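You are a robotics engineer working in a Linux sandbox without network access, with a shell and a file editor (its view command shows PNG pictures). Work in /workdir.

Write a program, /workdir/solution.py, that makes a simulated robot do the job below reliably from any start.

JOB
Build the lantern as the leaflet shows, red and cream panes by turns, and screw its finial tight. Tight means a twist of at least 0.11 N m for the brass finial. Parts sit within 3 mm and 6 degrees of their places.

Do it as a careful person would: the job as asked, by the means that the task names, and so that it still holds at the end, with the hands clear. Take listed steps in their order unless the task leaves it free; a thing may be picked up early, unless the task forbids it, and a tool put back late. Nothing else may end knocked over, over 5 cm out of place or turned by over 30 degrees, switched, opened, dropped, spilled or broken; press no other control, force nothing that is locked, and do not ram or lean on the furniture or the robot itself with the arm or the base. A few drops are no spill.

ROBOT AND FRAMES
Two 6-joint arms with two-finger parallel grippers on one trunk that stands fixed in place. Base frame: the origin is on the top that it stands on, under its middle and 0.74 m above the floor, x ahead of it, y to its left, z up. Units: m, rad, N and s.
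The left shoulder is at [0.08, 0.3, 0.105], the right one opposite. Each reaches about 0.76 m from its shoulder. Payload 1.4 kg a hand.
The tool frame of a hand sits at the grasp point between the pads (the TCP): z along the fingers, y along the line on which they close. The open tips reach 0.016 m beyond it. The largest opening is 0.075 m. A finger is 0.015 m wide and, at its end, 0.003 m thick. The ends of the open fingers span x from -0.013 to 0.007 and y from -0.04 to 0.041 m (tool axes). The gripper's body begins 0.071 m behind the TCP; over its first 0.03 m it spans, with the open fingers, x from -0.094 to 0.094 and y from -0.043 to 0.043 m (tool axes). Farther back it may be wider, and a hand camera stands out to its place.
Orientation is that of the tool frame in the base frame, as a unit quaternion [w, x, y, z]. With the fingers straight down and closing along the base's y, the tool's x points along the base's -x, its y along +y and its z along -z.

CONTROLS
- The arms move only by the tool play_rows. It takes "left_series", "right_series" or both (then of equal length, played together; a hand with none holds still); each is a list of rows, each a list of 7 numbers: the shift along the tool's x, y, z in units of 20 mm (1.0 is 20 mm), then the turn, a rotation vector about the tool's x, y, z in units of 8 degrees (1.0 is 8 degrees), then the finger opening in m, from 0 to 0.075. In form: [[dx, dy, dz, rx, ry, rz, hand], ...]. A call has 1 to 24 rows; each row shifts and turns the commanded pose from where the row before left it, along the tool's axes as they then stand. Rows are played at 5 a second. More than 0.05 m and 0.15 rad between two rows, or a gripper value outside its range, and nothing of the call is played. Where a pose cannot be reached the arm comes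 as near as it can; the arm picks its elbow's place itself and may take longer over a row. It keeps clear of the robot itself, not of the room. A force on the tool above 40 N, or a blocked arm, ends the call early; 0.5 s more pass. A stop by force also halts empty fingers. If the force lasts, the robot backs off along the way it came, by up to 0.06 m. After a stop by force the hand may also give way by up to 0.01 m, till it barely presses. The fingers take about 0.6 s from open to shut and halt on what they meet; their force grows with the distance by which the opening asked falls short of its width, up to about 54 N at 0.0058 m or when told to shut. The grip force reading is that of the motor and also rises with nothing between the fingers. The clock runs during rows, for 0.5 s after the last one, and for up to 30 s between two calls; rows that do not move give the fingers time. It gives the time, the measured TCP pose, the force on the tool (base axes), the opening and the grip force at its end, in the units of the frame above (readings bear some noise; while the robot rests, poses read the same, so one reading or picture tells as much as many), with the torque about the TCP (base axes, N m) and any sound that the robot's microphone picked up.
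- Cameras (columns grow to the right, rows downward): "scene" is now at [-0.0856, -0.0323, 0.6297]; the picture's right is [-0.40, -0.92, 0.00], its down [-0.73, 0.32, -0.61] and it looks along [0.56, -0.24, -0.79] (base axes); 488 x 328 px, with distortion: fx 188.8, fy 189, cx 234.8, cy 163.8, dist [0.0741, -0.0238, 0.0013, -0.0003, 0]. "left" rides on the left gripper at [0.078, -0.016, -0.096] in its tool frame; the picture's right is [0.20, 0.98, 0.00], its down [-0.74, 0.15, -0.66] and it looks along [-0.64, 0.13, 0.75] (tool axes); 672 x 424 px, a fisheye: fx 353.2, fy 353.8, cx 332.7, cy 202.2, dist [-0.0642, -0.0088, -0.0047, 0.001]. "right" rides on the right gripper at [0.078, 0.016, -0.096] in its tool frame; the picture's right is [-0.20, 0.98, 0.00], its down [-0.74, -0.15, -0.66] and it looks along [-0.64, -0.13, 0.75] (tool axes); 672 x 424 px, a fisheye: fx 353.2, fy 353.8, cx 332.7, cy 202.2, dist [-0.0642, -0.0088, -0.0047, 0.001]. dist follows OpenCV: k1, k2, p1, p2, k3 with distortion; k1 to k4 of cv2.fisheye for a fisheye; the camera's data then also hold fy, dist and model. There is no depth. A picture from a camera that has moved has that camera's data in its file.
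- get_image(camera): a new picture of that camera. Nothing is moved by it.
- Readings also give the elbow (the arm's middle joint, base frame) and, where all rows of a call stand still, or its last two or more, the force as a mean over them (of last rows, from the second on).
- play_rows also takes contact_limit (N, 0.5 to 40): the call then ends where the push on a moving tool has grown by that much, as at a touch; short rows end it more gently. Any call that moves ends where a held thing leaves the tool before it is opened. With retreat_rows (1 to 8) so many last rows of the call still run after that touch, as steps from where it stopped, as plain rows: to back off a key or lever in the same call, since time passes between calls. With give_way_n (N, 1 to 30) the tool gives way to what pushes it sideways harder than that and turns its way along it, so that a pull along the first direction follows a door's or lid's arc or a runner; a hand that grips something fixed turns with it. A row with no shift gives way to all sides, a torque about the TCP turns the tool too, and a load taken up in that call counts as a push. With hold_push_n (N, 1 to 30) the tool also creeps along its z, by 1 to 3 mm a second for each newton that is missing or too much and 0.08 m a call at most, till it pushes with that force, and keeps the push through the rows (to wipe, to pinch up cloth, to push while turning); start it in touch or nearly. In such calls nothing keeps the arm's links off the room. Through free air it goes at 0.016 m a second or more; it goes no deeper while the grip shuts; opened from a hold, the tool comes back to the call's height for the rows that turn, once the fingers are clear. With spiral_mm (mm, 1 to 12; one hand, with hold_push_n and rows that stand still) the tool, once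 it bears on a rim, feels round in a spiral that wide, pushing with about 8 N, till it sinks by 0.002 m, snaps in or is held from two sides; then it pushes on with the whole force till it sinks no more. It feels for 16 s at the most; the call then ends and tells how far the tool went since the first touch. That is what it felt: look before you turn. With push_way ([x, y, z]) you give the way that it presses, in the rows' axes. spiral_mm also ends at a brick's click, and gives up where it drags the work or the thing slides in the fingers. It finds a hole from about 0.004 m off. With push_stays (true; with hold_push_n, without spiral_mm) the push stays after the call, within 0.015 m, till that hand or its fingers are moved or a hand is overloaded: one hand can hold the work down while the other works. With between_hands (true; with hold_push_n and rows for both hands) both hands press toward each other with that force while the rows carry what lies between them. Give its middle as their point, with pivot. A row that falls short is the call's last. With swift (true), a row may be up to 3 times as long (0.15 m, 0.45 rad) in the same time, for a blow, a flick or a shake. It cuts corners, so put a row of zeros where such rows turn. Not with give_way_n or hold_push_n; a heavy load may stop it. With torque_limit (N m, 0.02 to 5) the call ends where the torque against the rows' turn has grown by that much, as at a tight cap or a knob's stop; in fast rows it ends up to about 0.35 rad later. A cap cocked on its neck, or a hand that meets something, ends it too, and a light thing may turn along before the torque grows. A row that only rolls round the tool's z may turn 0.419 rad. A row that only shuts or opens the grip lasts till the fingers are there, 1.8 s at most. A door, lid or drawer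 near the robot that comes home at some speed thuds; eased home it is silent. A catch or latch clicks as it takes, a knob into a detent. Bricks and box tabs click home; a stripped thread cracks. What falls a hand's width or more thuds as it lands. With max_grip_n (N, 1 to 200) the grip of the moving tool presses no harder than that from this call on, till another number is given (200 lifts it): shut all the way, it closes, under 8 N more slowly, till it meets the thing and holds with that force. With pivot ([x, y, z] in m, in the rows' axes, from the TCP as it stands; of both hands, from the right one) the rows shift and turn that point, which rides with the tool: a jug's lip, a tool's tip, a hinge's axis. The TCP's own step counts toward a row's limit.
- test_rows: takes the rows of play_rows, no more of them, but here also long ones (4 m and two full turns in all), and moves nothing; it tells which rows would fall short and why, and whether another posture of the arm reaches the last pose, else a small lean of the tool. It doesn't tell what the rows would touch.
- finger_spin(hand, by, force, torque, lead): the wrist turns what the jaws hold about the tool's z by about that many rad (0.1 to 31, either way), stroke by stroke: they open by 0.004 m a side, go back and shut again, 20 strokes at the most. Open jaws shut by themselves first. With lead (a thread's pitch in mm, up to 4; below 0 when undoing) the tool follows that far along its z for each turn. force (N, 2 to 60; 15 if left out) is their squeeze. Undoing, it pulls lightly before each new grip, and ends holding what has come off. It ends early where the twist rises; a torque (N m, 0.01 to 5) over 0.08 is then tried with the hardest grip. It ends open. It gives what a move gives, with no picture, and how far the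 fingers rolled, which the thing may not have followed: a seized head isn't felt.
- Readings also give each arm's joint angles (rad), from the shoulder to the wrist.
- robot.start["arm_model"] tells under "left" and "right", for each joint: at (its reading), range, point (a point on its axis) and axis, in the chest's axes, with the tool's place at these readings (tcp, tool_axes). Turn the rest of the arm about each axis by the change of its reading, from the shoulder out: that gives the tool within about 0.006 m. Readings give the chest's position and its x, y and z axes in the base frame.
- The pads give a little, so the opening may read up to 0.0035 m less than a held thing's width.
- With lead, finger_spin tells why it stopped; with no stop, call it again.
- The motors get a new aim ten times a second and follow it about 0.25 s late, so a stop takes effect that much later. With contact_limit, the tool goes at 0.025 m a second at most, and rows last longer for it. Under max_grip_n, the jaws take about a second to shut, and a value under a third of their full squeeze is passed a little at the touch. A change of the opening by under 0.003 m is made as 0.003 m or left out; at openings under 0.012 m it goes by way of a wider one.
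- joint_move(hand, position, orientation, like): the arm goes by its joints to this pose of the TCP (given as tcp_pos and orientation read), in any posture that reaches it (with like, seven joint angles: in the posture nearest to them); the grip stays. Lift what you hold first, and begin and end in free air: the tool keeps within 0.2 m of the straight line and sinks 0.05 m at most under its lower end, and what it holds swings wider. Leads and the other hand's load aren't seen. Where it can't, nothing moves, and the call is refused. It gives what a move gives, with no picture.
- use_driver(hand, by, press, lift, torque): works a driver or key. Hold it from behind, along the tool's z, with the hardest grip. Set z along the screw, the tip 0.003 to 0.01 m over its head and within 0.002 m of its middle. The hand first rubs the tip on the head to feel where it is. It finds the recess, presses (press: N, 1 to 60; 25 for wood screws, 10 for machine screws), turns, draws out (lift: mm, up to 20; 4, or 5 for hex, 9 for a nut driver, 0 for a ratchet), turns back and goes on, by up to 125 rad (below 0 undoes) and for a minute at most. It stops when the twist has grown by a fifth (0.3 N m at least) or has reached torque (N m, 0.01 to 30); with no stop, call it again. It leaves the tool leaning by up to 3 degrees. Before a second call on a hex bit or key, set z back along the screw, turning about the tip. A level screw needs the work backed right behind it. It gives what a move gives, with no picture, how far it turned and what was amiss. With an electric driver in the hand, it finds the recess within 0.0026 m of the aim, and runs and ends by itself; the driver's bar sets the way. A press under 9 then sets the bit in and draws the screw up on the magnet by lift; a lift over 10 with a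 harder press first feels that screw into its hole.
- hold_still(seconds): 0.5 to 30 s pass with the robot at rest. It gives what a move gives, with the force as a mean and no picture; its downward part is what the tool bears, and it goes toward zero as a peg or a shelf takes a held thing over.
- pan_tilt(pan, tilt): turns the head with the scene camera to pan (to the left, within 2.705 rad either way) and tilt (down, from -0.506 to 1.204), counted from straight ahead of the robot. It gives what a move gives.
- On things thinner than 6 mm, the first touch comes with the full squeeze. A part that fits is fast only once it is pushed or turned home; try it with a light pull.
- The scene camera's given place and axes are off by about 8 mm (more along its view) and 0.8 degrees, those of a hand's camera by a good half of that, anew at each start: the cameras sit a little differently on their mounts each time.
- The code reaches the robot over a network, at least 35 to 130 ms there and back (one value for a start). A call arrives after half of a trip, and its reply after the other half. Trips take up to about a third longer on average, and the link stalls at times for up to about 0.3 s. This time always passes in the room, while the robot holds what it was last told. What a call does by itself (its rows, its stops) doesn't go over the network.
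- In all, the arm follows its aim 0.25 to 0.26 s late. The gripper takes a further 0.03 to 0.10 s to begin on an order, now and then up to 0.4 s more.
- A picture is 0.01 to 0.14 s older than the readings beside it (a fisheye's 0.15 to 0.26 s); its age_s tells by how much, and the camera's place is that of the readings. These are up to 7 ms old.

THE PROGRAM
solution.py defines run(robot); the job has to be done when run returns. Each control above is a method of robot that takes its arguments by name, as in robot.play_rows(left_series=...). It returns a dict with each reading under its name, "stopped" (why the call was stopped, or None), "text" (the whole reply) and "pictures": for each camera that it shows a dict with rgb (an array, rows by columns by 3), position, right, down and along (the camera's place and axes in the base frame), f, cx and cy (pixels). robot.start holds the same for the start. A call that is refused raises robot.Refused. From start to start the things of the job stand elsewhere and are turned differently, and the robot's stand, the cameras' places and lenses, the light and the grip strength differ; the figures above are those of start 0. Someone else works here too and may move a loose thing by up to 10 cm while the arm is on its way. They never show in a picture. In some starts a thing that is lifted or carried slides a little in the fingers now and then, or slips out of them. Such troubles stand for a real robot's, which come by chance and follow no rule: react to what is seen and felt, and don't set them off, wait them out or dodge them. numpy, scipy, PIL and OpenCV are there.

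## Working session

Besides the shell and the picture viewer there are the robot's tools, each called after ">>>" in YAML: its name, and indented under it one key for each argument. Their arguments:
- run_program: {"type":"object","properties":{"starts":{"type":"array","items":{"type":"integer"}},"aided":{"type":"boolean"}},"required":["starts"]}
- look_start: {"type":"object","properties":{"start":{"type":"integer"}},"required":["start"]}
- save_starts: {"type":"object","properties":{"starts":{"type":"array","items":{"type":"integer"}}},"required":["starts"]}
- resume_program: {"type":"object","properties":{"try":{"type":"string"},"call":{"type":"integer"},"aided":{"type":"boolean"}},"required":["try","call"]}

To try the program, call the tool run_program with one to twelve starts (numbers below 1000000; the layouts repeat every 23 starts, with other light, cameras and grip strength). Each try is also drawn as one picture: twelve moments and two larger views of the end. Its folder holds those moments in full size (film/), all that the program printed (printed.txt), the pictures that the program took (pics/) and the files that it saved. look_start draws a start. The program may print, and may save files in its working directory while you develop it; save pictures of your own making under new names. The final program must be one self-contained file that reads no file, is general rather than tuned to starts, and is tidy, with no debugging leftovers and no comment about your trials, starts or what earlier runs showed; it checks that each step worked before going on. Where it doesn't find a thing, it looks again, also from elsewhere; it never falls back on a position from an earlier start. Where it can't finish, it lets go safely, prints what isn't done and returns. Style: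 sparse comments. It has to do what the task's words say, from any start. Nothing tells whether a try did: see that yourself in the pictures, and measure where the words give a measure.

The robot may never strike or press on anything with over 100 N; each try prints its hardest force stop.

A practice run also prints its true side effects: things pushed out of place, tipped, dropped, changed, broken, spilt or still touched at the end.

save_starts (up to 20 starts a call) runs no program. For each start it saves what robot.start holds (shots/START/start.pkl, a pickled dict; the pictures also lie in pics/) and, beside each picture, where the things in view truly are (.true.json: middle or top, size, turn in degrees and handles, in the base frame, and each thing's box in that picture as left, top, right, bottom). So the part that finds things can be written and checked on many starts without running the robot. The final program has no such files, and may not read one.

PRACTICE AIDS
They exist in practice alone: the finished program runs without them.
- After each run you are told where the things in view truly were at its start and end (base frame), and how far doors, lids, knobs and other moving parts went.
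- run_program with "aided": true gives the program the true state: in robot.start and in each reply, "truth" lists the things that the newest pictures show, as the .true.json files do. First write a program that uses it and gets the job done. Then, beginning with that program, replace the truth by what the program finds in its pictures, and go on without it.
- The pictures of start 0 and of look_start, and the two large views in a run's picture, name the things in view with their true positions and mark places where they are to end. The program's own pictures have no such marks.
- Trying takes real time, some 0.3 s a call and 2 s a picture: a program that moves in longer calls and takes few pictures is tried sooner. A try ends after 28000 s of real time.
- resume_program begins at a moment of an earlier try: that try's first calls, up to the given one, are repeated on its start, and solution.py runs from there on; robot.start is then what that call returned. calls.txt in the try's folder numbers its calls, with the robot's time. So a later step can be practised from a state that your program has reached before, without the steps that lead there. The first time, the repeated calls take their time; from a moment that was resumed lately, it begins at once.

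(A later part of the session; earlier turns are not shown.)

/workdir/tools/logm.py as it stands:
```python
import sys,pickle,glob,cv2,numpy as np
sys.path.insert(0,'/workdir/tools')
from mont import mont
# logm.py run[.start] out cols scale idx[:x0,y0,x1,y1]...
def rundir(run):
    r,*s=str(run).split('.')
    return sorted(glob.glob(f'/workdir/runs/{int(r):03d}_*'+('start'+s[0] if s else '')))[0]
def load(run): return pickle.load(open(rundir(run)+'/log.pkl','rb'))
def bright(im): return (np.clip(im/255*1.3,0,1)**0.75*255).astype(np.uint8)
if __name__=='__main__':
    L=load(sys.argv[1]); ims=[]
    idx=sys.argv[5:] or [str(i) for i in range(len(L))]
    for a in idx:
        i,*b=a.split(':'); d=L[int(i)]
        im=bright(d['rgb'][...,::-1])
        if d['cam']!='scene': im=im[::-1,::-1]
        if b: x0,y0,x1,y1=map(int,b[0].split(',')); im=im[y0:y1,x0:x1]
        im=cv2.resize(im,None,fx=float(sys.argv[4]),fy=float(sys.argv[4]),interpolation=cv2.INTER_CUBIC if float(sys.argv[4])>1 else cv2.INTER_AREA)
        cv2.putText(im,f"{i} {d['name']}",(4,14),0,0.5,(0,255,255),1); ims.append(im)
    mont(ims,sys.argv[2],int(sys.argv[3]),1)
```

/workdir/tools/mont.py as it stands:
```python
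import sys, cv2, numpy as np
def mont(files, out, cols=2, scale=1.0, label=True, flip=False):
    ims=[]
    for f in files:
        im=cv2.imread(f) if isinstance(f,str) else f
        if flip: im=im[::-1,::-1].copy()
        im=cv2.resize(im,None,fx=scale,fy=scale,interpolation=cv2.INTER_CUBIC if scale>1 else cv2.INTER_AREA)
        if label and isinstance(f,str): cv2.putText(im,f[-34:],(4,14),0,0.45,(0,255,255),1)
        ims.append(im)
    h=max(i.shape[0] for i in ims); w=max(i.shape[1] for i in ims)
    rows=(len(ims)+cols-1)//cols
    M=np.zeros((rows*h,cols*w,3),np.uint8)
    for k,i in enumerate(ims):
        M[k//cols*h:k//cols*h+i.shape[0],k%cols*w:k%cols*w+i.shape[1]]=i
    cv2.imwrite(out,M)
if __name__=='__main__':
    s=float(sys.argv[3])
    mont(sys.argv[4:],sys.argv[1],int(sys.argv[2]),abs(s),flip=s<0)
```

```bash
cd /workdir; cat src/g_*.py src/f_*.py
```

```text
# ---------------------------------------------------------------- the workplace

class Part:
    """A loose part with its pose, or one that sits on a host."""

    def __init__(self, name, model, t=None, host=None):
        self.name, self.model = name, model
        self.leave(t, host)

    def leave(self, t, host=None):
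        self.place, self.host, self.astray = t, host, False

    @property
    def pose(self):
        return placed(self.place, self.host)

    def solids(self):
        return [moved_solid(s, self.pose) for s in self.model.solids]


class Lost(Trouble):
    """A part is not where it was."""

    def __init__(self, part):
        super().__init__(f"the {part.name} is not where it was")
        part.astray = True


def placed(t, host):
    return t if host is None else host.pose @ t


def level(t):
    return flat(t[0, 3], t[1, 3], heading(t[:3, 0]))


def found(t, name):
    if t is None:
        raise Trouble(f"the {name} is not to be seen")
    return t


def reaching(side, radius, around, z, yaw=0, tilt=0, out=0):
    """A tool pose by its radius and bearing from the shoulder; angles in degrees."""
    p = shoulder(side) * [1, 1, 0] + bearing(around * DEG) * radius + z * Z
    return pose(p, rot(bearing((around - 90) * DEG) * out * DEG) @ hand_axes((around + yaw) * DEG, tilt * DEG))


SURVEY = ([(0.15, a, 0.195, 0, 14) for a in (-50, -15, 20, 55)]
          + [(0.25, a, 0.205, -80, 0, 15) for a in (55, 20, -15)]
          + [(0.25, a, 0.205, 80, 0, 15) for a in (-15, -50, -85)]
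          + [(0.36, a, 0.205, 80, 0, 20) for a in (-50, -20, 15)])
ROUGH = np.r_[[6 * MM] * 3, [1.2 * DEG] * 3]
WIDE = (8, 6, 5, 4, 3, 2, 2, 1.5)


class Workplace:
    """Knows where everything is, and moves a hand among it."""

    def __init__(self, robot):
        self.arm, self.other = Arm(robot, "right"), Arm(robot, "left")
        self.base, self.roof = Part("base", BASE), Part("roof", ROOF)
        self.candle, self.finial = Part("candle", CANDLE), Part("finial", FINIAL)
        self.rack, self.post_rack = Part("pane rack", PANE_RACK), Part("post rack", POST_RACK)
        self.parts, self.posts, self.panes, self.fixed = [], [], [], []
        self.held = self.in_hand = None
        self.offsets = itertools.cycle((0, 12, -12, 6, -6))

    def known(self, *without):
        """The parts that are thought to be where they were last seen."""
        return [p for p in self.parts if p not in without and self.held not in (p, p.host or p)
                and (p is self.base or not p.astray or self.held is not None)]

    def solids(self, *without):
        return self.fixed + self.other.bulk() + [s for p in self.known(*without) for s in p.solids()]

    def built(self):
        return [p for p in self.parts if self.base in (p, p.host)]

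    def racked(self):
        return [p for p in self.panes if p.host is self.rack and p is not self.held]

    def lantern(self):
        """A model of the base with what is built on it."""
        m = Model().include(BASE, np.eye(4))
        for part in self.parts:
            if part.host is self.base and part.name in ("post", "roof"):
                m.include(part.model, part.place)
            elif part.host is self.base:
                m.solids += [moved_solid(s, part.place) for s in part.model.solids]
        return m

    def covers(self, pic, *without):
        """The solids that may hide something in a picture."""
        carried = self.held is not None and self.held not in without
        return self.solids(*without) + ([moved_solid(s, pic.tool @ self.in_hand) for s in self.held.model.solids]
                                        if carried else [])

    def room(self, *without, opening=None):
        load = None if self.held is None else moved_balls(self.held.model.balls, self.in_hand)
        return Room(self.arm, self.solids(*without), load, opening)

    def way_to(self, tool):
        room, (goal, spare) = self.room(), self.arm.motors(tool)
        if spare <= -0.005:
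            return None
        return room.route(self.arm.q, goal, 0.018 + self.arm.doubt) or room.route(self.arm.q, goal, 0.009)

    def travel(self, tool):
        path = self.way_to(tool)
        if not path:
            raise Trouble("no free way for the hand")
        if not self.arm.follow([q for q in path for _ in range(2)][:-1]):
            self.arm.play([])
            self.check_grip()
            raise Trouble("the hand was stopped on its way")

    def check_grip(self):
        if self.held is not None and self.arm.width < 0.002:
            part, self.held, self.arm.load = self.held, None, 0.0
            part.leave(self.arm.tool @ self.in_hand)
            raise Lost(part)

    def open_to(self, opening):
        """Sets the empty fingers, once nothing stands in their way."""
        rooms = [self.room(opening=o) for o in np.linspace(self.arm.opening, opening, 4)]
        for _ in range(5):
            if min(room.clearance(self.arm.q) for room in rooms) < min(0.005, rooms[0].clearance(self.arm.q)) - MM:
                self.arm.slide(eased(self.arm, shifted(self.arm.tool, Z * 0.015)), rest=0)
        self.arm.opening = opening

    def viewpoints(self, point, count, distances, without):
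        """Free tool poses that show a point from different sides."""
        room, others, options, chosen = self.room(), self.solids(*without), [], []
        for t in views_of(self.arm, point, distances):
            q, spare = self.arm.motors(t)
            eye = (t @ self.arm.mount())[:3, 3]
            if spare > 0.03 and room.clearance(q) > 0.02 and not hidden(point[None], eye, others, 0.004)[0]:
                options.append((t, q, unit(eye - point)))
        while options and len(chosen) < count:
            best = max(options, key=lambda o: min([length(o[2] - c[2]) for c in chosen] + [9])
                       - 0.1 * apart(o[1], self.arm.q))
            chosen.append(best)
            options = [o for o in options if length(o[2] - best[2]) > 0.15]
        return [t for t, _, _ in sorted(chosen, key=lambda c: c[1][5])]

    def pictures_of(self, point, count, distances=(0.16, 0.2), without=()):
        pics = []
        for t in self.viewpoints(point, count, distances, without):
            self.travel(t)
            pics.append(self.arm.picture())
        return pics

    def rise(self):
        """Takes both hands up from where they start, and the left one aside."""
        for arm in (self.other, self.arm):
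            p = arm.tool[:3, 3]
            around = bearing_from(arm.side, p) / DEG
            arm.slide(reaching(arm.side, radius_from(arm.side, p) - 0.02, around, 0.165, 0, 8), rest=0)
            aside = 40 if arm.side == "left" else around
            arm.follow([arm.motors(reaching(arm.side, 0.24, aside, 0.225, 0, 19))[0]], rest=0)

    def look_round(self):
        """Pictures of the whole table from above, each time from other places."""
        pics, offset = [], next(self.offsets)
        for radius, around, *rest in SURVEY:
            tool = eased(self.arm, reaching("right", radius, around + offset, *rest))
            q = self.arm.motors(tool)[0]
            if not self.fixed:
                self.arm.follow([q])
            elif self.room().clearance(q) > 0.012 and self.way_to(tool):
                self.travel(tool)
            else:
                continue
            pics.append(self.arm.picture(18 if self.arm.doubt else 6))
            if self.held is not None:
                blind_out(pics[-1], moved_balls(self.held.model.balls, pics[-1].tool @ self.in_hand))
        return pics

    def sightings(self, pics, part, others=()):
        fits = [(p, fit(p, part.model, part.pose, ROUGH, WIDE, others)) for p in pics]
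        return [(p, f) for p, f in fits if f.seen > 120 and f.match > 0.55]

    def survey(self):
        """Finds all parts, and learns the arm's errors from how base and roof look from different sides."""
        arm, pics = self.arm, self.look_round()
        gains = TABLE_COLOUR / table_colour(pics)
        arm.gains = arm.gains * gains
        for pic in pics:
            pic.balance(gains)
        fingers = camera_on_hand("right", pics[:6])
        if fingers:
            arm.errors[MOUNT] = gap(CAMERA["right"], fingers[0])

        def adjust(*sightings):
            found(sightings[0] or None, "base")
            places = calibrate(arm, [seen for seen in sightings if seen], fingers)
            for part, t in zip((self.base, self.roof), places):
                part.leave(t)
            for p in pics:
                arm.place(p)

        for pic in pics:
            arm.place(pic, 8)
        base, loose = self.base, [self.roof, self.candle, self.finial]
        adjust([(p, f) for p in pics for f in [spot_base(p)] if f])
        adjust(self.sightings(pics, base))
        table = TableMap(pics)
        self.list_racks(table, [base])
        for part in loose:
            part.leave(found(self.seek(part, table), part.name))
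            self.parts.append(part)
        pics += self.pictures_of(apply(base.pose, 0.025 * Z), 5, (0.19,), [base])
        if fit(pics[-1], BASE, base.pose, ROUGH, WIDE, self.solids(base)).match < 0.35:
            raise Lost(base)
        for _ in range(2):
            adjust(*(self.sightings(pics, p, self.solids(p)) for p in (base, self.roof)))
        self.list_racks(TableMap(pics), [base] + loose)

    def list_racks(self, table, loose):
        """Notes both racks with their stock, and the leaflet, the other kit and the trunk as things to keep off."""
        posts = level(found(find_post_rack(table), "post rack"))
        panes = level(found(find_pane_rack(table), "pane rack"))
        self.post_rack.leave(posts)
        self.rack.leave(panes)
        self.posts = [Part("post", POST, posts @ t) for t in POST_PLACES]
        self.panes = [Part("pane", RED, t, self.rack) for t in PANE_PLACES]
        self.posts.sort(key=lambda p: p.pose[:2, 3] @ (0.3, 1))
        self.panes.sort(key=lambda p: p.pose[0, 3])
        self.parts = loose + self.posts + self.panes
        leaflet = pose(X * (self.panes[-1].pose[0, 3] + 0.062), rot(Y * 15 * DEG))
        self.fixed = [moved_solid(POST_RACK.solids[-1], posts), moved_solid(PANE_RACK.solids[-1], panes),
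                      box_solid((0, -1, -0.1), (0.3, 1, 0.5), leaflet),
                      box_solid((0.12, posts[1, 3] + 0.1, 0), (1, 1, 0.07)),
                      box_solid((-0.075, -0.045, 0), (0.015, 0.045, 0.7))]
        reds = np.array([redness(table.pics, p.pose, self.solids(p)) for p in self.panes])
        if np.isnan(reds).any() or np.sort(reds)[3] - np.sort(reds)[2] < 0.15:
            raise Trouble("red and cream panes can't be told apart")
        for k in np.argsort(reds)[:3]:
            self.panes[k].model = CREAM

    def seek(self, part, table):
        """Searches the table for a part."""
        near = [p for p in (self.base, self.roof) if p is not part and p is not self.held and p in self.parts]
        if part is self.base:
            taken = [(p.pose[:3, 3], 0.14) for p in near if p.host is None]
            t = find_hexagon(table, self.lantern(), self.solids(*self.built()), taken)
            return t if t is None else same_turn(t, part.pose)
        others = self.solids(part)
        if part is self.roof:
            return find_hexagon(table, ROOF, others, [(self.base.pose[:3, 3], 0.14)])
        if part is self.candle:
            return find_candle(table, others, [])
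        if part is self.finial:
            return find_finial(table, others, [(self.base.pose[:3, 3], 0.09)])
        return None

    def scour(self, part, pics):
        """Finds a part that has fallen or been knocked over, and looks at it from close by."""
        model, others, before = part.model, self.solids(part), part.pose
        known = [moved_balls(p.model.balls, p.pose) for p in self.known(part) if model is not CANDLE or p.model is CREAM]
        fits, tried = [refine(pics, model, t, others) for t in [before] + strays(pics, model, known, before[:3, 3])], []
        for match, t in sorted(fits, key=lambda f: -f[0]):
            middle = apply(t, model.middle)
            if match > 0.4 and len(tried) < 3 and all(length(middle - p) > 0.01 for p in tried):
                tried.append(middle)
                part.leave(t)
                match, t = refine(pics + self.pictures_of(middle, 4, without=[part]), model, t, others)
                if match > 0.56:
                    return t if part.name in ("pane", "roof") else t @ flat(0, 0, heading(-t[2]))
        part.leave(before)
        raise Lost(part)

    def locate(self, part, table):
        """Looks for a part where it was, and then all over the table."""
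        if part.host is not None or part.name not in ("post", "pane"):
            model, own = (self.lantern(), self.built()) if part is self.base else (part.model, [part])
            t = best_of([confirm(table.pics, model, [part.pose], ROUGH / 3, self.solids(*own), 20)], 1.0, 0.5)
            if t is not None:
                return part.leave(t if part.host is None else part.place, part.host)
        t = self.seek(part, table)
        part.leave(self.scour(part, table.pics) if t is None and part is not self.base else found(t, part.name))


# ---------------------------------------------------------------- keeping clear

@functools.lru_cache(64)
def hand_balls(opening):
    """Balls (x, y, z, radius) that outline the hand, in the tool's axes."""
    rows = []
    for s in (-1, 1):
        c = finger_corners(opening, s)
        for i in range(len(c)):
            count = 2 + int((FINGER_BACK - FINGER[i, 1]) / 0.014)
            rows += [strung(c[i, 0], c[i, 2], count), strung(c[i, 1], c[i, 3], count)]
            if i:
                rows += [strung(c[i - 1, k], c[i, k], n)[1:-1] for k, n in enumerate((3, 3, 6, 3))]
    rows += [strung((-0.084, y, -0.074), (0.002, y, -0.074), 5, 0.012) for y in np.linspace(-0.04, 0.04, 5)]
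    rows += [strung((-0.01, 0, -0.1), (0.07, 0.016, -0.1), 5, 0.007), [[0.083, 0.016, -0.1, 0.019]],
             strung((-0.044, 0, -0.11), (-0.044, 0, -0.17), 3, 0.038)]
    return np.vstack(rows)


def beside(balls, a, b):
    """The least distance of balls from a line between two points."""
    t = np.clip((balls[:, :3] - a) @ (b - a) / length(b - a) ** 2, 0, 1)
    return float((np.linalg.norm(balls[:, :3] - a - np.outer(t, b - a), axis=1) - balls[:, 3]).min())


class Room:
    """Convex solids on the table, and what the hand carries."""

    def __init__(self, arm, solids, load=None, opening=None):
        solids = [np.array([[0, 0, 1.0, 0]])] + list(solids)
        self.arm, self.stand, self.planes = arm, arm.stand(), np.vstack(solids).astype(np.float32)
        self.firsts = np.cumsum([0] + [len(s) for s in solids[:-1]])
        self.balls = hand_balls(round(arm.opening if opening is None else opening, 3)) * [1, SIGN[arm.side], 1, 1]
        if load is not None:
            self.balls = np.vstack([self.balls, load])

    def gaps(self, balls, table=True):
        d = self.planes[:, :3] @ balls[:, :3].T.astype(np.float32) - self.planes[:, 3:]
        return np.maximum.reduceat(d, self.firsts)[0 if table else 1:].min(0) - balls[:, 3]

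    def clearance(self, q):
        t, p, _ = chain(self.arm.side, self.arm.links(q))
        hand = moved_balls(self.balls, self.stand @ t)
        p = apply(self.stand, p)
        limbs = [strung(p[1], p[2], 8, 0.034)[2:], strung(p[2], p[3], 8, 0.036), strung(p[3], p[4], 3, 0.04)]
        own = min(beside(hand, p[1], p[2]), beside(hand, p[0] * [1, 1, 0], p[0] + 0.02 * Z)) - 0.046
        return min(float(self.gaps(np.vstack([hand] + limbs)).min()), own, length(p[4] - p[1]) - 0.125)

    def route(self, start, goal, margin=0.018):
        """Motor angles that lead from start to goal, or None."""
        ends = [(q, min(self.clearance(q), margin) - 0.002) for q in (start, goal)]

        def free(a, b):
            t, span = 0.0, apart(a, b)
            while t < 1:
                q = a + (b - a) * t
                spare = self.clearance(q) - min([margin] + [c + 0.12 * apart(q, e) for e, c in ends])
                if spare < 0:
                    return False
                t += max(spare, 0.008) / (span + 1e-9)
            return True

        if free(start, goal):
            return [goal]
        rng = np.random.default_rng(0)
        trees = [[(start, None)], [(goal, None)]]
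        for n in range(1200):
            q = self.sample(rng, start, goal, n)
            if q is None:
                continue
            joined = []
            for tree in trees:
                near = sorted(tree, key=lambda node: apart(node[0], q))[:3]
                parent = next((node for node in near if free(node[0], q)), None)
                if parent is not None:
                    tree.append((q, parent))
                    joined.append(tree[-1])
            if len(joined) == 2:
                return shortened(lineage(joined[0])[::-1] + lineage(joined[1])[1:], free)[1:]
        return None

    def sample(self, rng, start, goal, n):
        t = self.arm.tool_at(start + (goal - start) * np.clip(rng.uniform(-0.4, 1.4), 0, 1))
        wide = min(1.0, 0.3 + n / 100)
        p = t[:3, 3] + wide * np.r_[rng.normal(0, 0.07, 2), rng.uniform(-0.02, 0.2)]
        t = pose(p, rot(bearing(bearing_from(self.arm.side, p) - 90 * DEG) * rng.uniform(-5, 45) * DEG * wide)
                 @ rot(Z * rng.normal(0, 0.6 * wide)) @ t[:3, :3])
        q, room = self.arm.motors(t)
        return q if room > 0.02 and self.clearance(q) > 0.004 else None


def apart(a, b):
    """At most how far any point of the hand moves between two sets of motor angles."""
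    return length((a - b) * [0.5, 0.5, 0.5, 0.4, 0.35, 0.15])


def lineage(node):
    return [node[0]] + (lineage(node[1]) if node[1] is not None else [])


def shortened(path, free):
    for _ in range(2):
        path = [q for a, b in zip(path, path[1:]) for q in (a, (a + b) / 2)] + path[-1:]
        out, i = [path[0]], 0
        while i < len(path) - 1:
            i = next((k for k in range(len(path) - 1, i + 1, -1) if free(path[i], path[k])), i + 1)
            out.append(path[i])
        path = out
    return path


def eased(arm, tool):
    """The tool pose, leaned as little as the joints need to get there."""
    axis = bearing(bearing_from(arm.side, tool[:3, 3]) - 90 * DEG)
    leaned = [turned(tool, axis * a * DEG, tool[:3, 3]) for a in (0, 2, -2, 4, -4, 6, -6, 8, 10, 12, 14, 16)]
    return next((t for t in leaned if arm.motors(t)[1] > 0.02), tool)


def views_of(arm, point, distances):
    """Tool poses from which the camera sees a point in the open part of its picture."""
    around = bearing_from(arm.side, point)
    ray = arm.mount()[:3, :3] @ unit([0, -0.22, 1])
    for yaw, tilt, out, distance in itertools.product(range(-100, 101, 20), (-20, -5, 10, 25), (0, 10, 20), distances):
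        r = rot(bearing(around - 90 * DEG) * out * DEG) @ hand_axes(around + yaw * DEG, tilt * DEG)
        yield pose(point - r @ (arm.mount()[:3, 3] + ray * distance), r)
```

```bash
cd /workdir; cat src/d_*.py; cat tools/core.py
```

```text
# ---------------------------------------------------------------- the arm

class Trouble(Exception):
    """A step did not come off."""


CAMERA = {"right": pose((0.0783, 0.0162, -0.0965), rot([-0.5155, -0.632, 1.6894])),
          "left": pose((0.0783, -0.0162, -0.0965), rot([-0.5994, -0.4882, 1.3036]))}

# What differs from the readings, with its usual value and its spread.
OFFSETS, MOUNT, STAND, BACKLASH, SAG = slice(0, 6), slice(6, 12), slice(12, 15), slice(15, 21), slice(21, 25)
USUAL = np.r_[np.zeros(15), np.array([0.12, 0.05, 0.02, 0.05, 0.07, 0.12, 1.3, -1.4, 4.7, 3.8]) * DEG]
SPREAD = np.r_[0.05 * DEG, [2.5 * DEG] * 5, [5 * MM] * 3, [0.7 * DEG] * 3, 2 * MM, [1.2 * DEG] * 2,
               [0.06 * DEG] * 6, [0.8 * DEG] * 4]
STIFFNESS = np.array([80.0, 80.0, 80.0, 10.0, 10.0, 10.0])
SHAKE = np.r_[[0.6 * MM] * 3, [0.14 * DEG] * 3]
OPEN = 0.075


def jacobian(side, q, point=None):
    t, points, axes = chain(side, q)
    return np.vstack([np.cross(axes, (t[:3, 3] if point is None else point) - points).T, axes.T])


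def leeway(q):
    """How far motor angles stay within their ranges; a stretched elbow leaves the wrist less pitch."""
    bend = max(q[2] - 14 * DEG, 0.1)
    return min((q - JOINT_RANGE[:, 0]).min(), (JOINT_RANGE[:, 1] - q).min(), JOINT_RANGE[3, 1] - 0.028 / bend - q[3])


class Arm:
    """One arm, with the difference between its motors' readings and its true pose."""

    def __init__(self, robot, side):
        self.robot, self.side = robot, side
        self.errors, self.origin, self.doubt = USUAL.copy(), np.eye(4), 0.04
        self.slack = np.zeros(6)
        self.q = None
        self.read(robot.start)
        self.aim = None
        self.opening, self.load, self.gains = OPEN, 0.0, np.ones(3)

    def read(self, reply):
        get = lambda name: np.array(reply[f"{self.side}_{name}"], float)
        self.pass_through(get("joint angles")[[0, 1, 3, 4, 5, 6]])
        self.reply = reply
        self.force, self.width = get("contact_force"), float(get("gripper_width"))

    def pass_through(self, q):
        if self.q is not None:
            self.slack = np.clip(self.slack - (q - self.q) / (0.15 * DEG), -1, 1)
        self.q = q

    def links(self, q, slack=0.0, errors=None, levers=None):
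        errors = self.errors if errors is None else errors
        levers = jacobian(self.side, q)[2] if levers is None else levers
        return q + errors[OFFSETS] + errors[BACKLASH] * slack - np.r_[0, errors[SAG], 0] * levers

    def stand(self, errors=None):
        z, roll, pitch = (self.errors if errors is None else errors)[STAND]
        return self.origin @ pose(Z * z, rot([roll, pitch, 0.0]))

    def tool_at(self, q, slack=0.0, errors=None, levers=None):
        return self.stand(errors) @ forward(self.side, self.links(q, slack, errors, levers))

    def mount(self, errors=None):
        return nudged(CAMERA[self.side], (self.errors if errors is None else errors)[MOUNT])

    @property
    def tool(self):
        return self.tool_at(self.q, self.slack)

    def motors(self, tool):
        """Motor angles for a true tool pose, and how far they stay within their ranges."""
        links, room = inverse(self.side, inv(self.stand()) @ tool)
        q = 2 * links - self.links(links)
        return q, min(room + 0.1, leeway(q))

    def bulk(self):
        """Boxes around the arm's links and its hand."""
        t, p, _ = chain(self.side, self.links(self.q))
        t, p, spread = self.stand() @ t, apply(self.stand(), p), self.width / 2 + 0.027
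        boxes = [((-0.094, -0.045, -0.2), (0.102, 0.045, -0.06), t),
                 ((-0.094, -spread, -0.06), (0.007, spread, -0.03), t),
                 ((-0.05, 0.011 - spread, -0.03), (0.007, spread - 0.011, 0.016), t)]
        boxes += [((-0.048, -0.048, -0.04), (0.048, 0.048, length(b - a) + 0.04), pose(a, rot(swing(Z, b - a))))
                  for a, b in zip(p[1:], p[2:5])]
        return [box_solid(np.subtract(low, self.doubt), np.add(high, self.doubt), t) for low, high, t in boxes]

    def picture(self, margin=4):
        pic = Picture(self.robot.get_image(camera=self.side)["pictures"][self.side])
        pic.q, pic.slack, pic.width = self.q, self.slack, self.width
        pic.balance(self.gains)
        self.place(pic, margin)
        return pic

    def place(self, pic, margin=4):
        pic.tool = self.tool_at(pic.q, pic.slack)
        pic.pose = pic.tool @ self.mount()
        blind_out_hand(pic, pic.tool, pic.width, margin)

    def friction(self, q):
        """How far each command lies from its joint at ease, and how far beyond that it must go to move it."""
        levers = jacobian(self.side, q)[2]
        return (levers * (np.array([0, 0.5, 0.9, 0, 3.7, 0]) * DEG + self.load / STIFFNESS),
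                np.maximum([0.36, 0.35, 0.95, 0.8, 0.66, 0.8], np.abs(levers) * [0, 3.7, 0, 7.5, 0, 0]) * DEG)

    def sync(self):
        """Makes the commanded pose known again."""
        q = np.clip(self.q + self.friction(self.q)[0], JOINT_RANGE[:, 0] + 0.01, JOINT_RANGE[:, 1] - 0.01)
        t = forward(self.side, q)
        x, y, z, w = Rotation.from_matrix(t[:3, :3]).as_quat()
        self.read(self.robot.joint_move(hand=self.side, position=t[:3, 3].tolist(), orientation=[w, x, y, z],
                                        like=np.insert(q, 2, 0.0).tolist()))
        self.aim = q

    def play(self, aims, pace=1.0, rest=3, **options):
        """Leads the command through motor angles, in rows as long as the pace allows."""
        if self.aim is None:
            self.sync()
        rows, q, last = [], self.aim, forward(self.side, self.aim)
        for aim in aims:
            aim = np.clip(aim, JOINT_RANGE[:, 0] + 0.002, JOINT_RANGE[:, 1] - 0.002)
            marks = [forward(self.side, q + (aim - q) * k / 4) for k in range(5)]
            steps = np.array([gap(a, b) for a, b in zip(marks, marks[1:])]) * 4
            count = int(np.ceil(max(np.linalg.norm(steps[:, :3], axis=1).max() / 0.04,
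                                    np.linalg.norm(steps[:, 3:], axis=1).max() / 0.135, 1e-6) / pace))
            for k in range(count):
                t = forward(self.side, q + (aim - q) * (k + 1) / count)
                d = gap(last, t)
                rows.append([*(d[:3] / 0.02), *(d[3:] / (8 * DEG)), self.opening])
                last = t
            q = aim
        rows += [[0.0] * 6 + [self.opening]] * rest
        self.aim = q
        for k in range(0, len(rows), 24):
            series = {f"{self.side}_series": [[float(v) for v in row] for row in rows[k:k + 24]]}
            self.read(self.robot.play_rows(**series, **options))
            if self.reply["stopped"] or "out of reach" in self.reply["text"]:
                self.aim = None
                return False
        return True

    def lead(self, path):
        """Commands that make the sticky joints follow motor angles."""
        aims, last, side = [], self.q, np.zeros(6)
        for q in path:
            moves = np.abs(q - last) > 0.08 * DEG
            side = np.where(moves, np.sign(q - last), side)
            last = np.where(moves, q, last)
            ease, band = self.friction(q)
            aims.append(q + ease + side * band)
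        return aims

    def follow(self, path, pace=1.0, **options):
        if self.aim is None:
            self.sync()
        aims = self.lead(path)
        for q in path[:-1]:
            self.pass_through(q)
        return self.play(aims, pace, **options)

    def slide(self, tool, step=0.01, **options):
        """Goes to a tool pose in a straight line."""
        return self.follow([self.motors(t)[0] for t in between(self.tool, tool, step)], **options)

    def inch(self, step):
        """Urges some joints on by a little, and leaves the others at ease."""
        if self.aim is None:
            self.sync()
        ease, band = self.friction(self.q)
        way = np.sign(step)
        lag = np.maximum((self.aim - self.q - ease) * way, 0.72 * band)
        return self.play([self.q + ease + way * (lag + 0.05 * DEG) + 0.7 * step], rest=0)

    def settle(self, tool, near=0.25 * DEG, tries=8):
        """Brings each joint near its angle for a tool pose."""
        goal = inverse(self.side, inv(self.stand()) @ tool)[0]
        for _ in range(tries):
            miss = goal - self.links(self.q, self.slack)
            miss[np.abs(miss) < near * np.array([0.6, 1.4, 1.6, 1, 1, 1])] = 0
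            if not miss.any() or not self.inch(miss):
                return

    def arc(self, place):
        """The way that the shoulder alone moves a place, for each metre of height."""
        way = jacobian(self.side, self.q, place)[:3, 1]
        return way / min(way[2], -0.08) * [1, 1, 0] + Z

    def steer(self, tip, goal, near, tries=14):
        """Brings a point of the tool near a goal: across the fingers, along them, and in height."""
        across = unit(self.tool[:3, 1] * [1, 1, 0])
        axes = np.array([across, np.cross(Z, across)])
        axes = np.vstack([axes - np.outer(axes @ self.arc(goal), Z), Z]) / np.asarray(near)[:, None]
        joints, last, before = [0, 1, 3], 0.0, self.tool
        for _ in range(tries):
            if length(gap(before, self.tool)[3:]) > 2.8 * DEG:
                raise Trouble("something is in the hand's way")
            place = apply(self.tool, tip)
            miss = axes @ (goal - place)
            if max(length(miss[:2]), abs(miss[2])) < 1:
                return True
            levers = axes @ jacobian(self.side, self.q, place)[:3]
            if last * np.linalg.solve(levers[:, joints], miss)[2] < 0:
                joints[2] = 5 - joints[2]
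            wanted = np.linalg.solve(levers[:, joints], miss)
            step = np.zeros(6)
            step[joints] = wanted * (np.linalg.norm(levers[:, joints] * wanted, axis=0) > 0.55)
            last = step[joints[2]] or last
            if not self.inch(step):
                break
        return False

    def lower(self, tip, height):
        """Lets a point of the tool down lightly by the shoulder alone; false where something bears it first."""
        stalls = 0
        while apply(self.tool, tip)[2] > height:
            before = apply(self.tool, tip)[2]
            ease, band = self.friction(self.q)
            ease[1] += 1.45 * band[1] + (0.15 + 0.2 * stalls) * DEG
            moved = self.play([self.q + ease], rest=0) and before - apply(self.tool, tip)[2] > 0.0004
            stalls = 0 if moved else stalls + 1
            if stalls == 4 or stalls >= 2 and self.force[2] > 2.2:
                return False
        return True

    def relax(self):
        self.play([self.q + self.friction(self.q)[0]], rest=0)

    def grip(self, opening, **options):
        self.opening = opening
        self.play([], **options)
        return self.width


def between(a, b, step):
    d = gap(a, b)
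    count = int(np.ceil(max(length(d[:3]), 0.15 * length(d[3:]), 1e-6) / step))
    return [nudged(a, d * (k + 1) / count) for k in range(count)]


def calibrate(arm, sightings, fingers):
    """Fits the arm's errors to lists of (picture, fit), one for each thing that lies flat on the table."""
    sights = [(k, p, jacobian(arm.side, p.q)[2], inv(p.pose) @ same_turn(f.pose, seen[0][1].pose),
               np.linalg.inv(np.linalg.cholesky(np.linalg.inv(f.info / 4 + np.eye(6)) + np.diag(SHAKE ** 2))))
              for k, seen in enumerate(sightings) for p, f in seen]
    count = len(USUAL)

    def misses(x):
        errors, places = x[:count], [flat(*v) for v in x[count:].reshape(-1, 3)]
        mount = arm.mount(errors)
        rows = [weight @ gap(inv(arm.tool_at(p.q, p.slack, errors, levers) @ mount) @ places[k], seen)
                for k, p, levers, seen, weight in sights]
        rows = [r / (1 + r @ r / 16) ** 0.25 for r in rows]
        rows += [gap(mount, seen) / np.r_[[1.0 * MM] * 3, [0.6 * DEG] * 3] for seen in fingers]
        return np.concatenate(rows + [(errors - USUAL) / SPREAD])

    places = [np.r_[seen[0][1].pose[:2, 3], heading(seen[0][1].pose[:3, 0])] for seen in sightings]
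    x = least_squares(misses, np.concatenate([arm.errors] + places), ftol=1e-3,
                      x_scale=np.r_[SPREAD, np.full(3 * len(places), 0.02)]).x
    arm.errors, arm.doubt = x[:count], 0.0
    return [flat(*v) for v in x[count:].reshape(-1, 3)]
import sys,glob,pickle
sys.path.insert(0,'/workdir/tools')
for _f in sorted(glob.glob('/workdir/src/[a-y]_*.py')): exec(compile(open(_f).read(),_f,'exec'))
from logm import load,bright,rundir
from mont import mont
np.set_printoptions(precision=4,suppress=True,linewidth=190)
DFit=collections.namedtuple("DFit","pose a b match seen marks hits")
def draw(pic,items,scale=2,crop=True,text='',pad=12):
    im=cv2.resize(bright(pic.rgb[...,::-1]),None,fx=scale,fy=scale,interpolation=cv2.INTER_CUBIC); allu=[]
    cs,_=cv2.findContours(cv2.resize(pic.blind,None,fx=scale,fy=scale,interpolation=cv2.INTER_NEAREST),cv2.RETR_LIST,cv2.CHAIN_APPROX_NONE); cv2.drawContours(im,cs,-1,(255,100,0),1)
    for it in items:
        if isinstance(it,DFit): u=pic.project(apply(it.pose,it.marks[:,:3])); h=it.hits
        else:
            mk=outline(pic,it[0],it[1]); u=pic.project(apply(it[1],mk[:,:3])); h=np.full(len(u),2)
        allu.append(u)
        for q,k in zip(u,h):
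            x,y=np.rint((q+0.5)*scale-0.5).astype(int); cv2.circle(im,(int(x),int(y)),1 if scale>1.5 else 0,[(255,0,255),(0,255,0),(255,255,0)][int(k)],-1)
    if crop and len(allu) and len(np.vstack(allu)):
        u=np.vstack(allu); a=np.maximum((u.min(0)-pad)*scale,0).astype(int); b=((u.max(0)+pad)*scale).astype(int); im=im[a[1]:b[1],a[0]:b[0]]
    im=np.ascontiguousarray(im[::-1,::-1] if pic.fisheye else im)
    cv2.putText(im,text,(3,12),0,0.42,(0,255,255),1); return im
def tr(d,name): return [t for t in d['truth'] if t['name']==name]
class _R: pass
def offline_arm(side='right'):
    r=_R(); r.start={side+'_joint angles':[0,.4,0,1.3,1.3,1.5,0],side+'_contact_force':[0]*3,side+'_torque':[0]*3,side+'_gripper_width':.075}
    return Arm(r,side)
def picof(a,d,margin=5,own=False):
    if own: a.errors=d['errors']; a.origin=d.get('origin',np.eye(4))
    pic=Picture(d); pic.q,pic.slack,pic.width=d['q'],d.get('slack',0),d['g']; pic.d=d; pic.balance(d.get('gains',a.gains)); a.place(pic,margin); return pic
```

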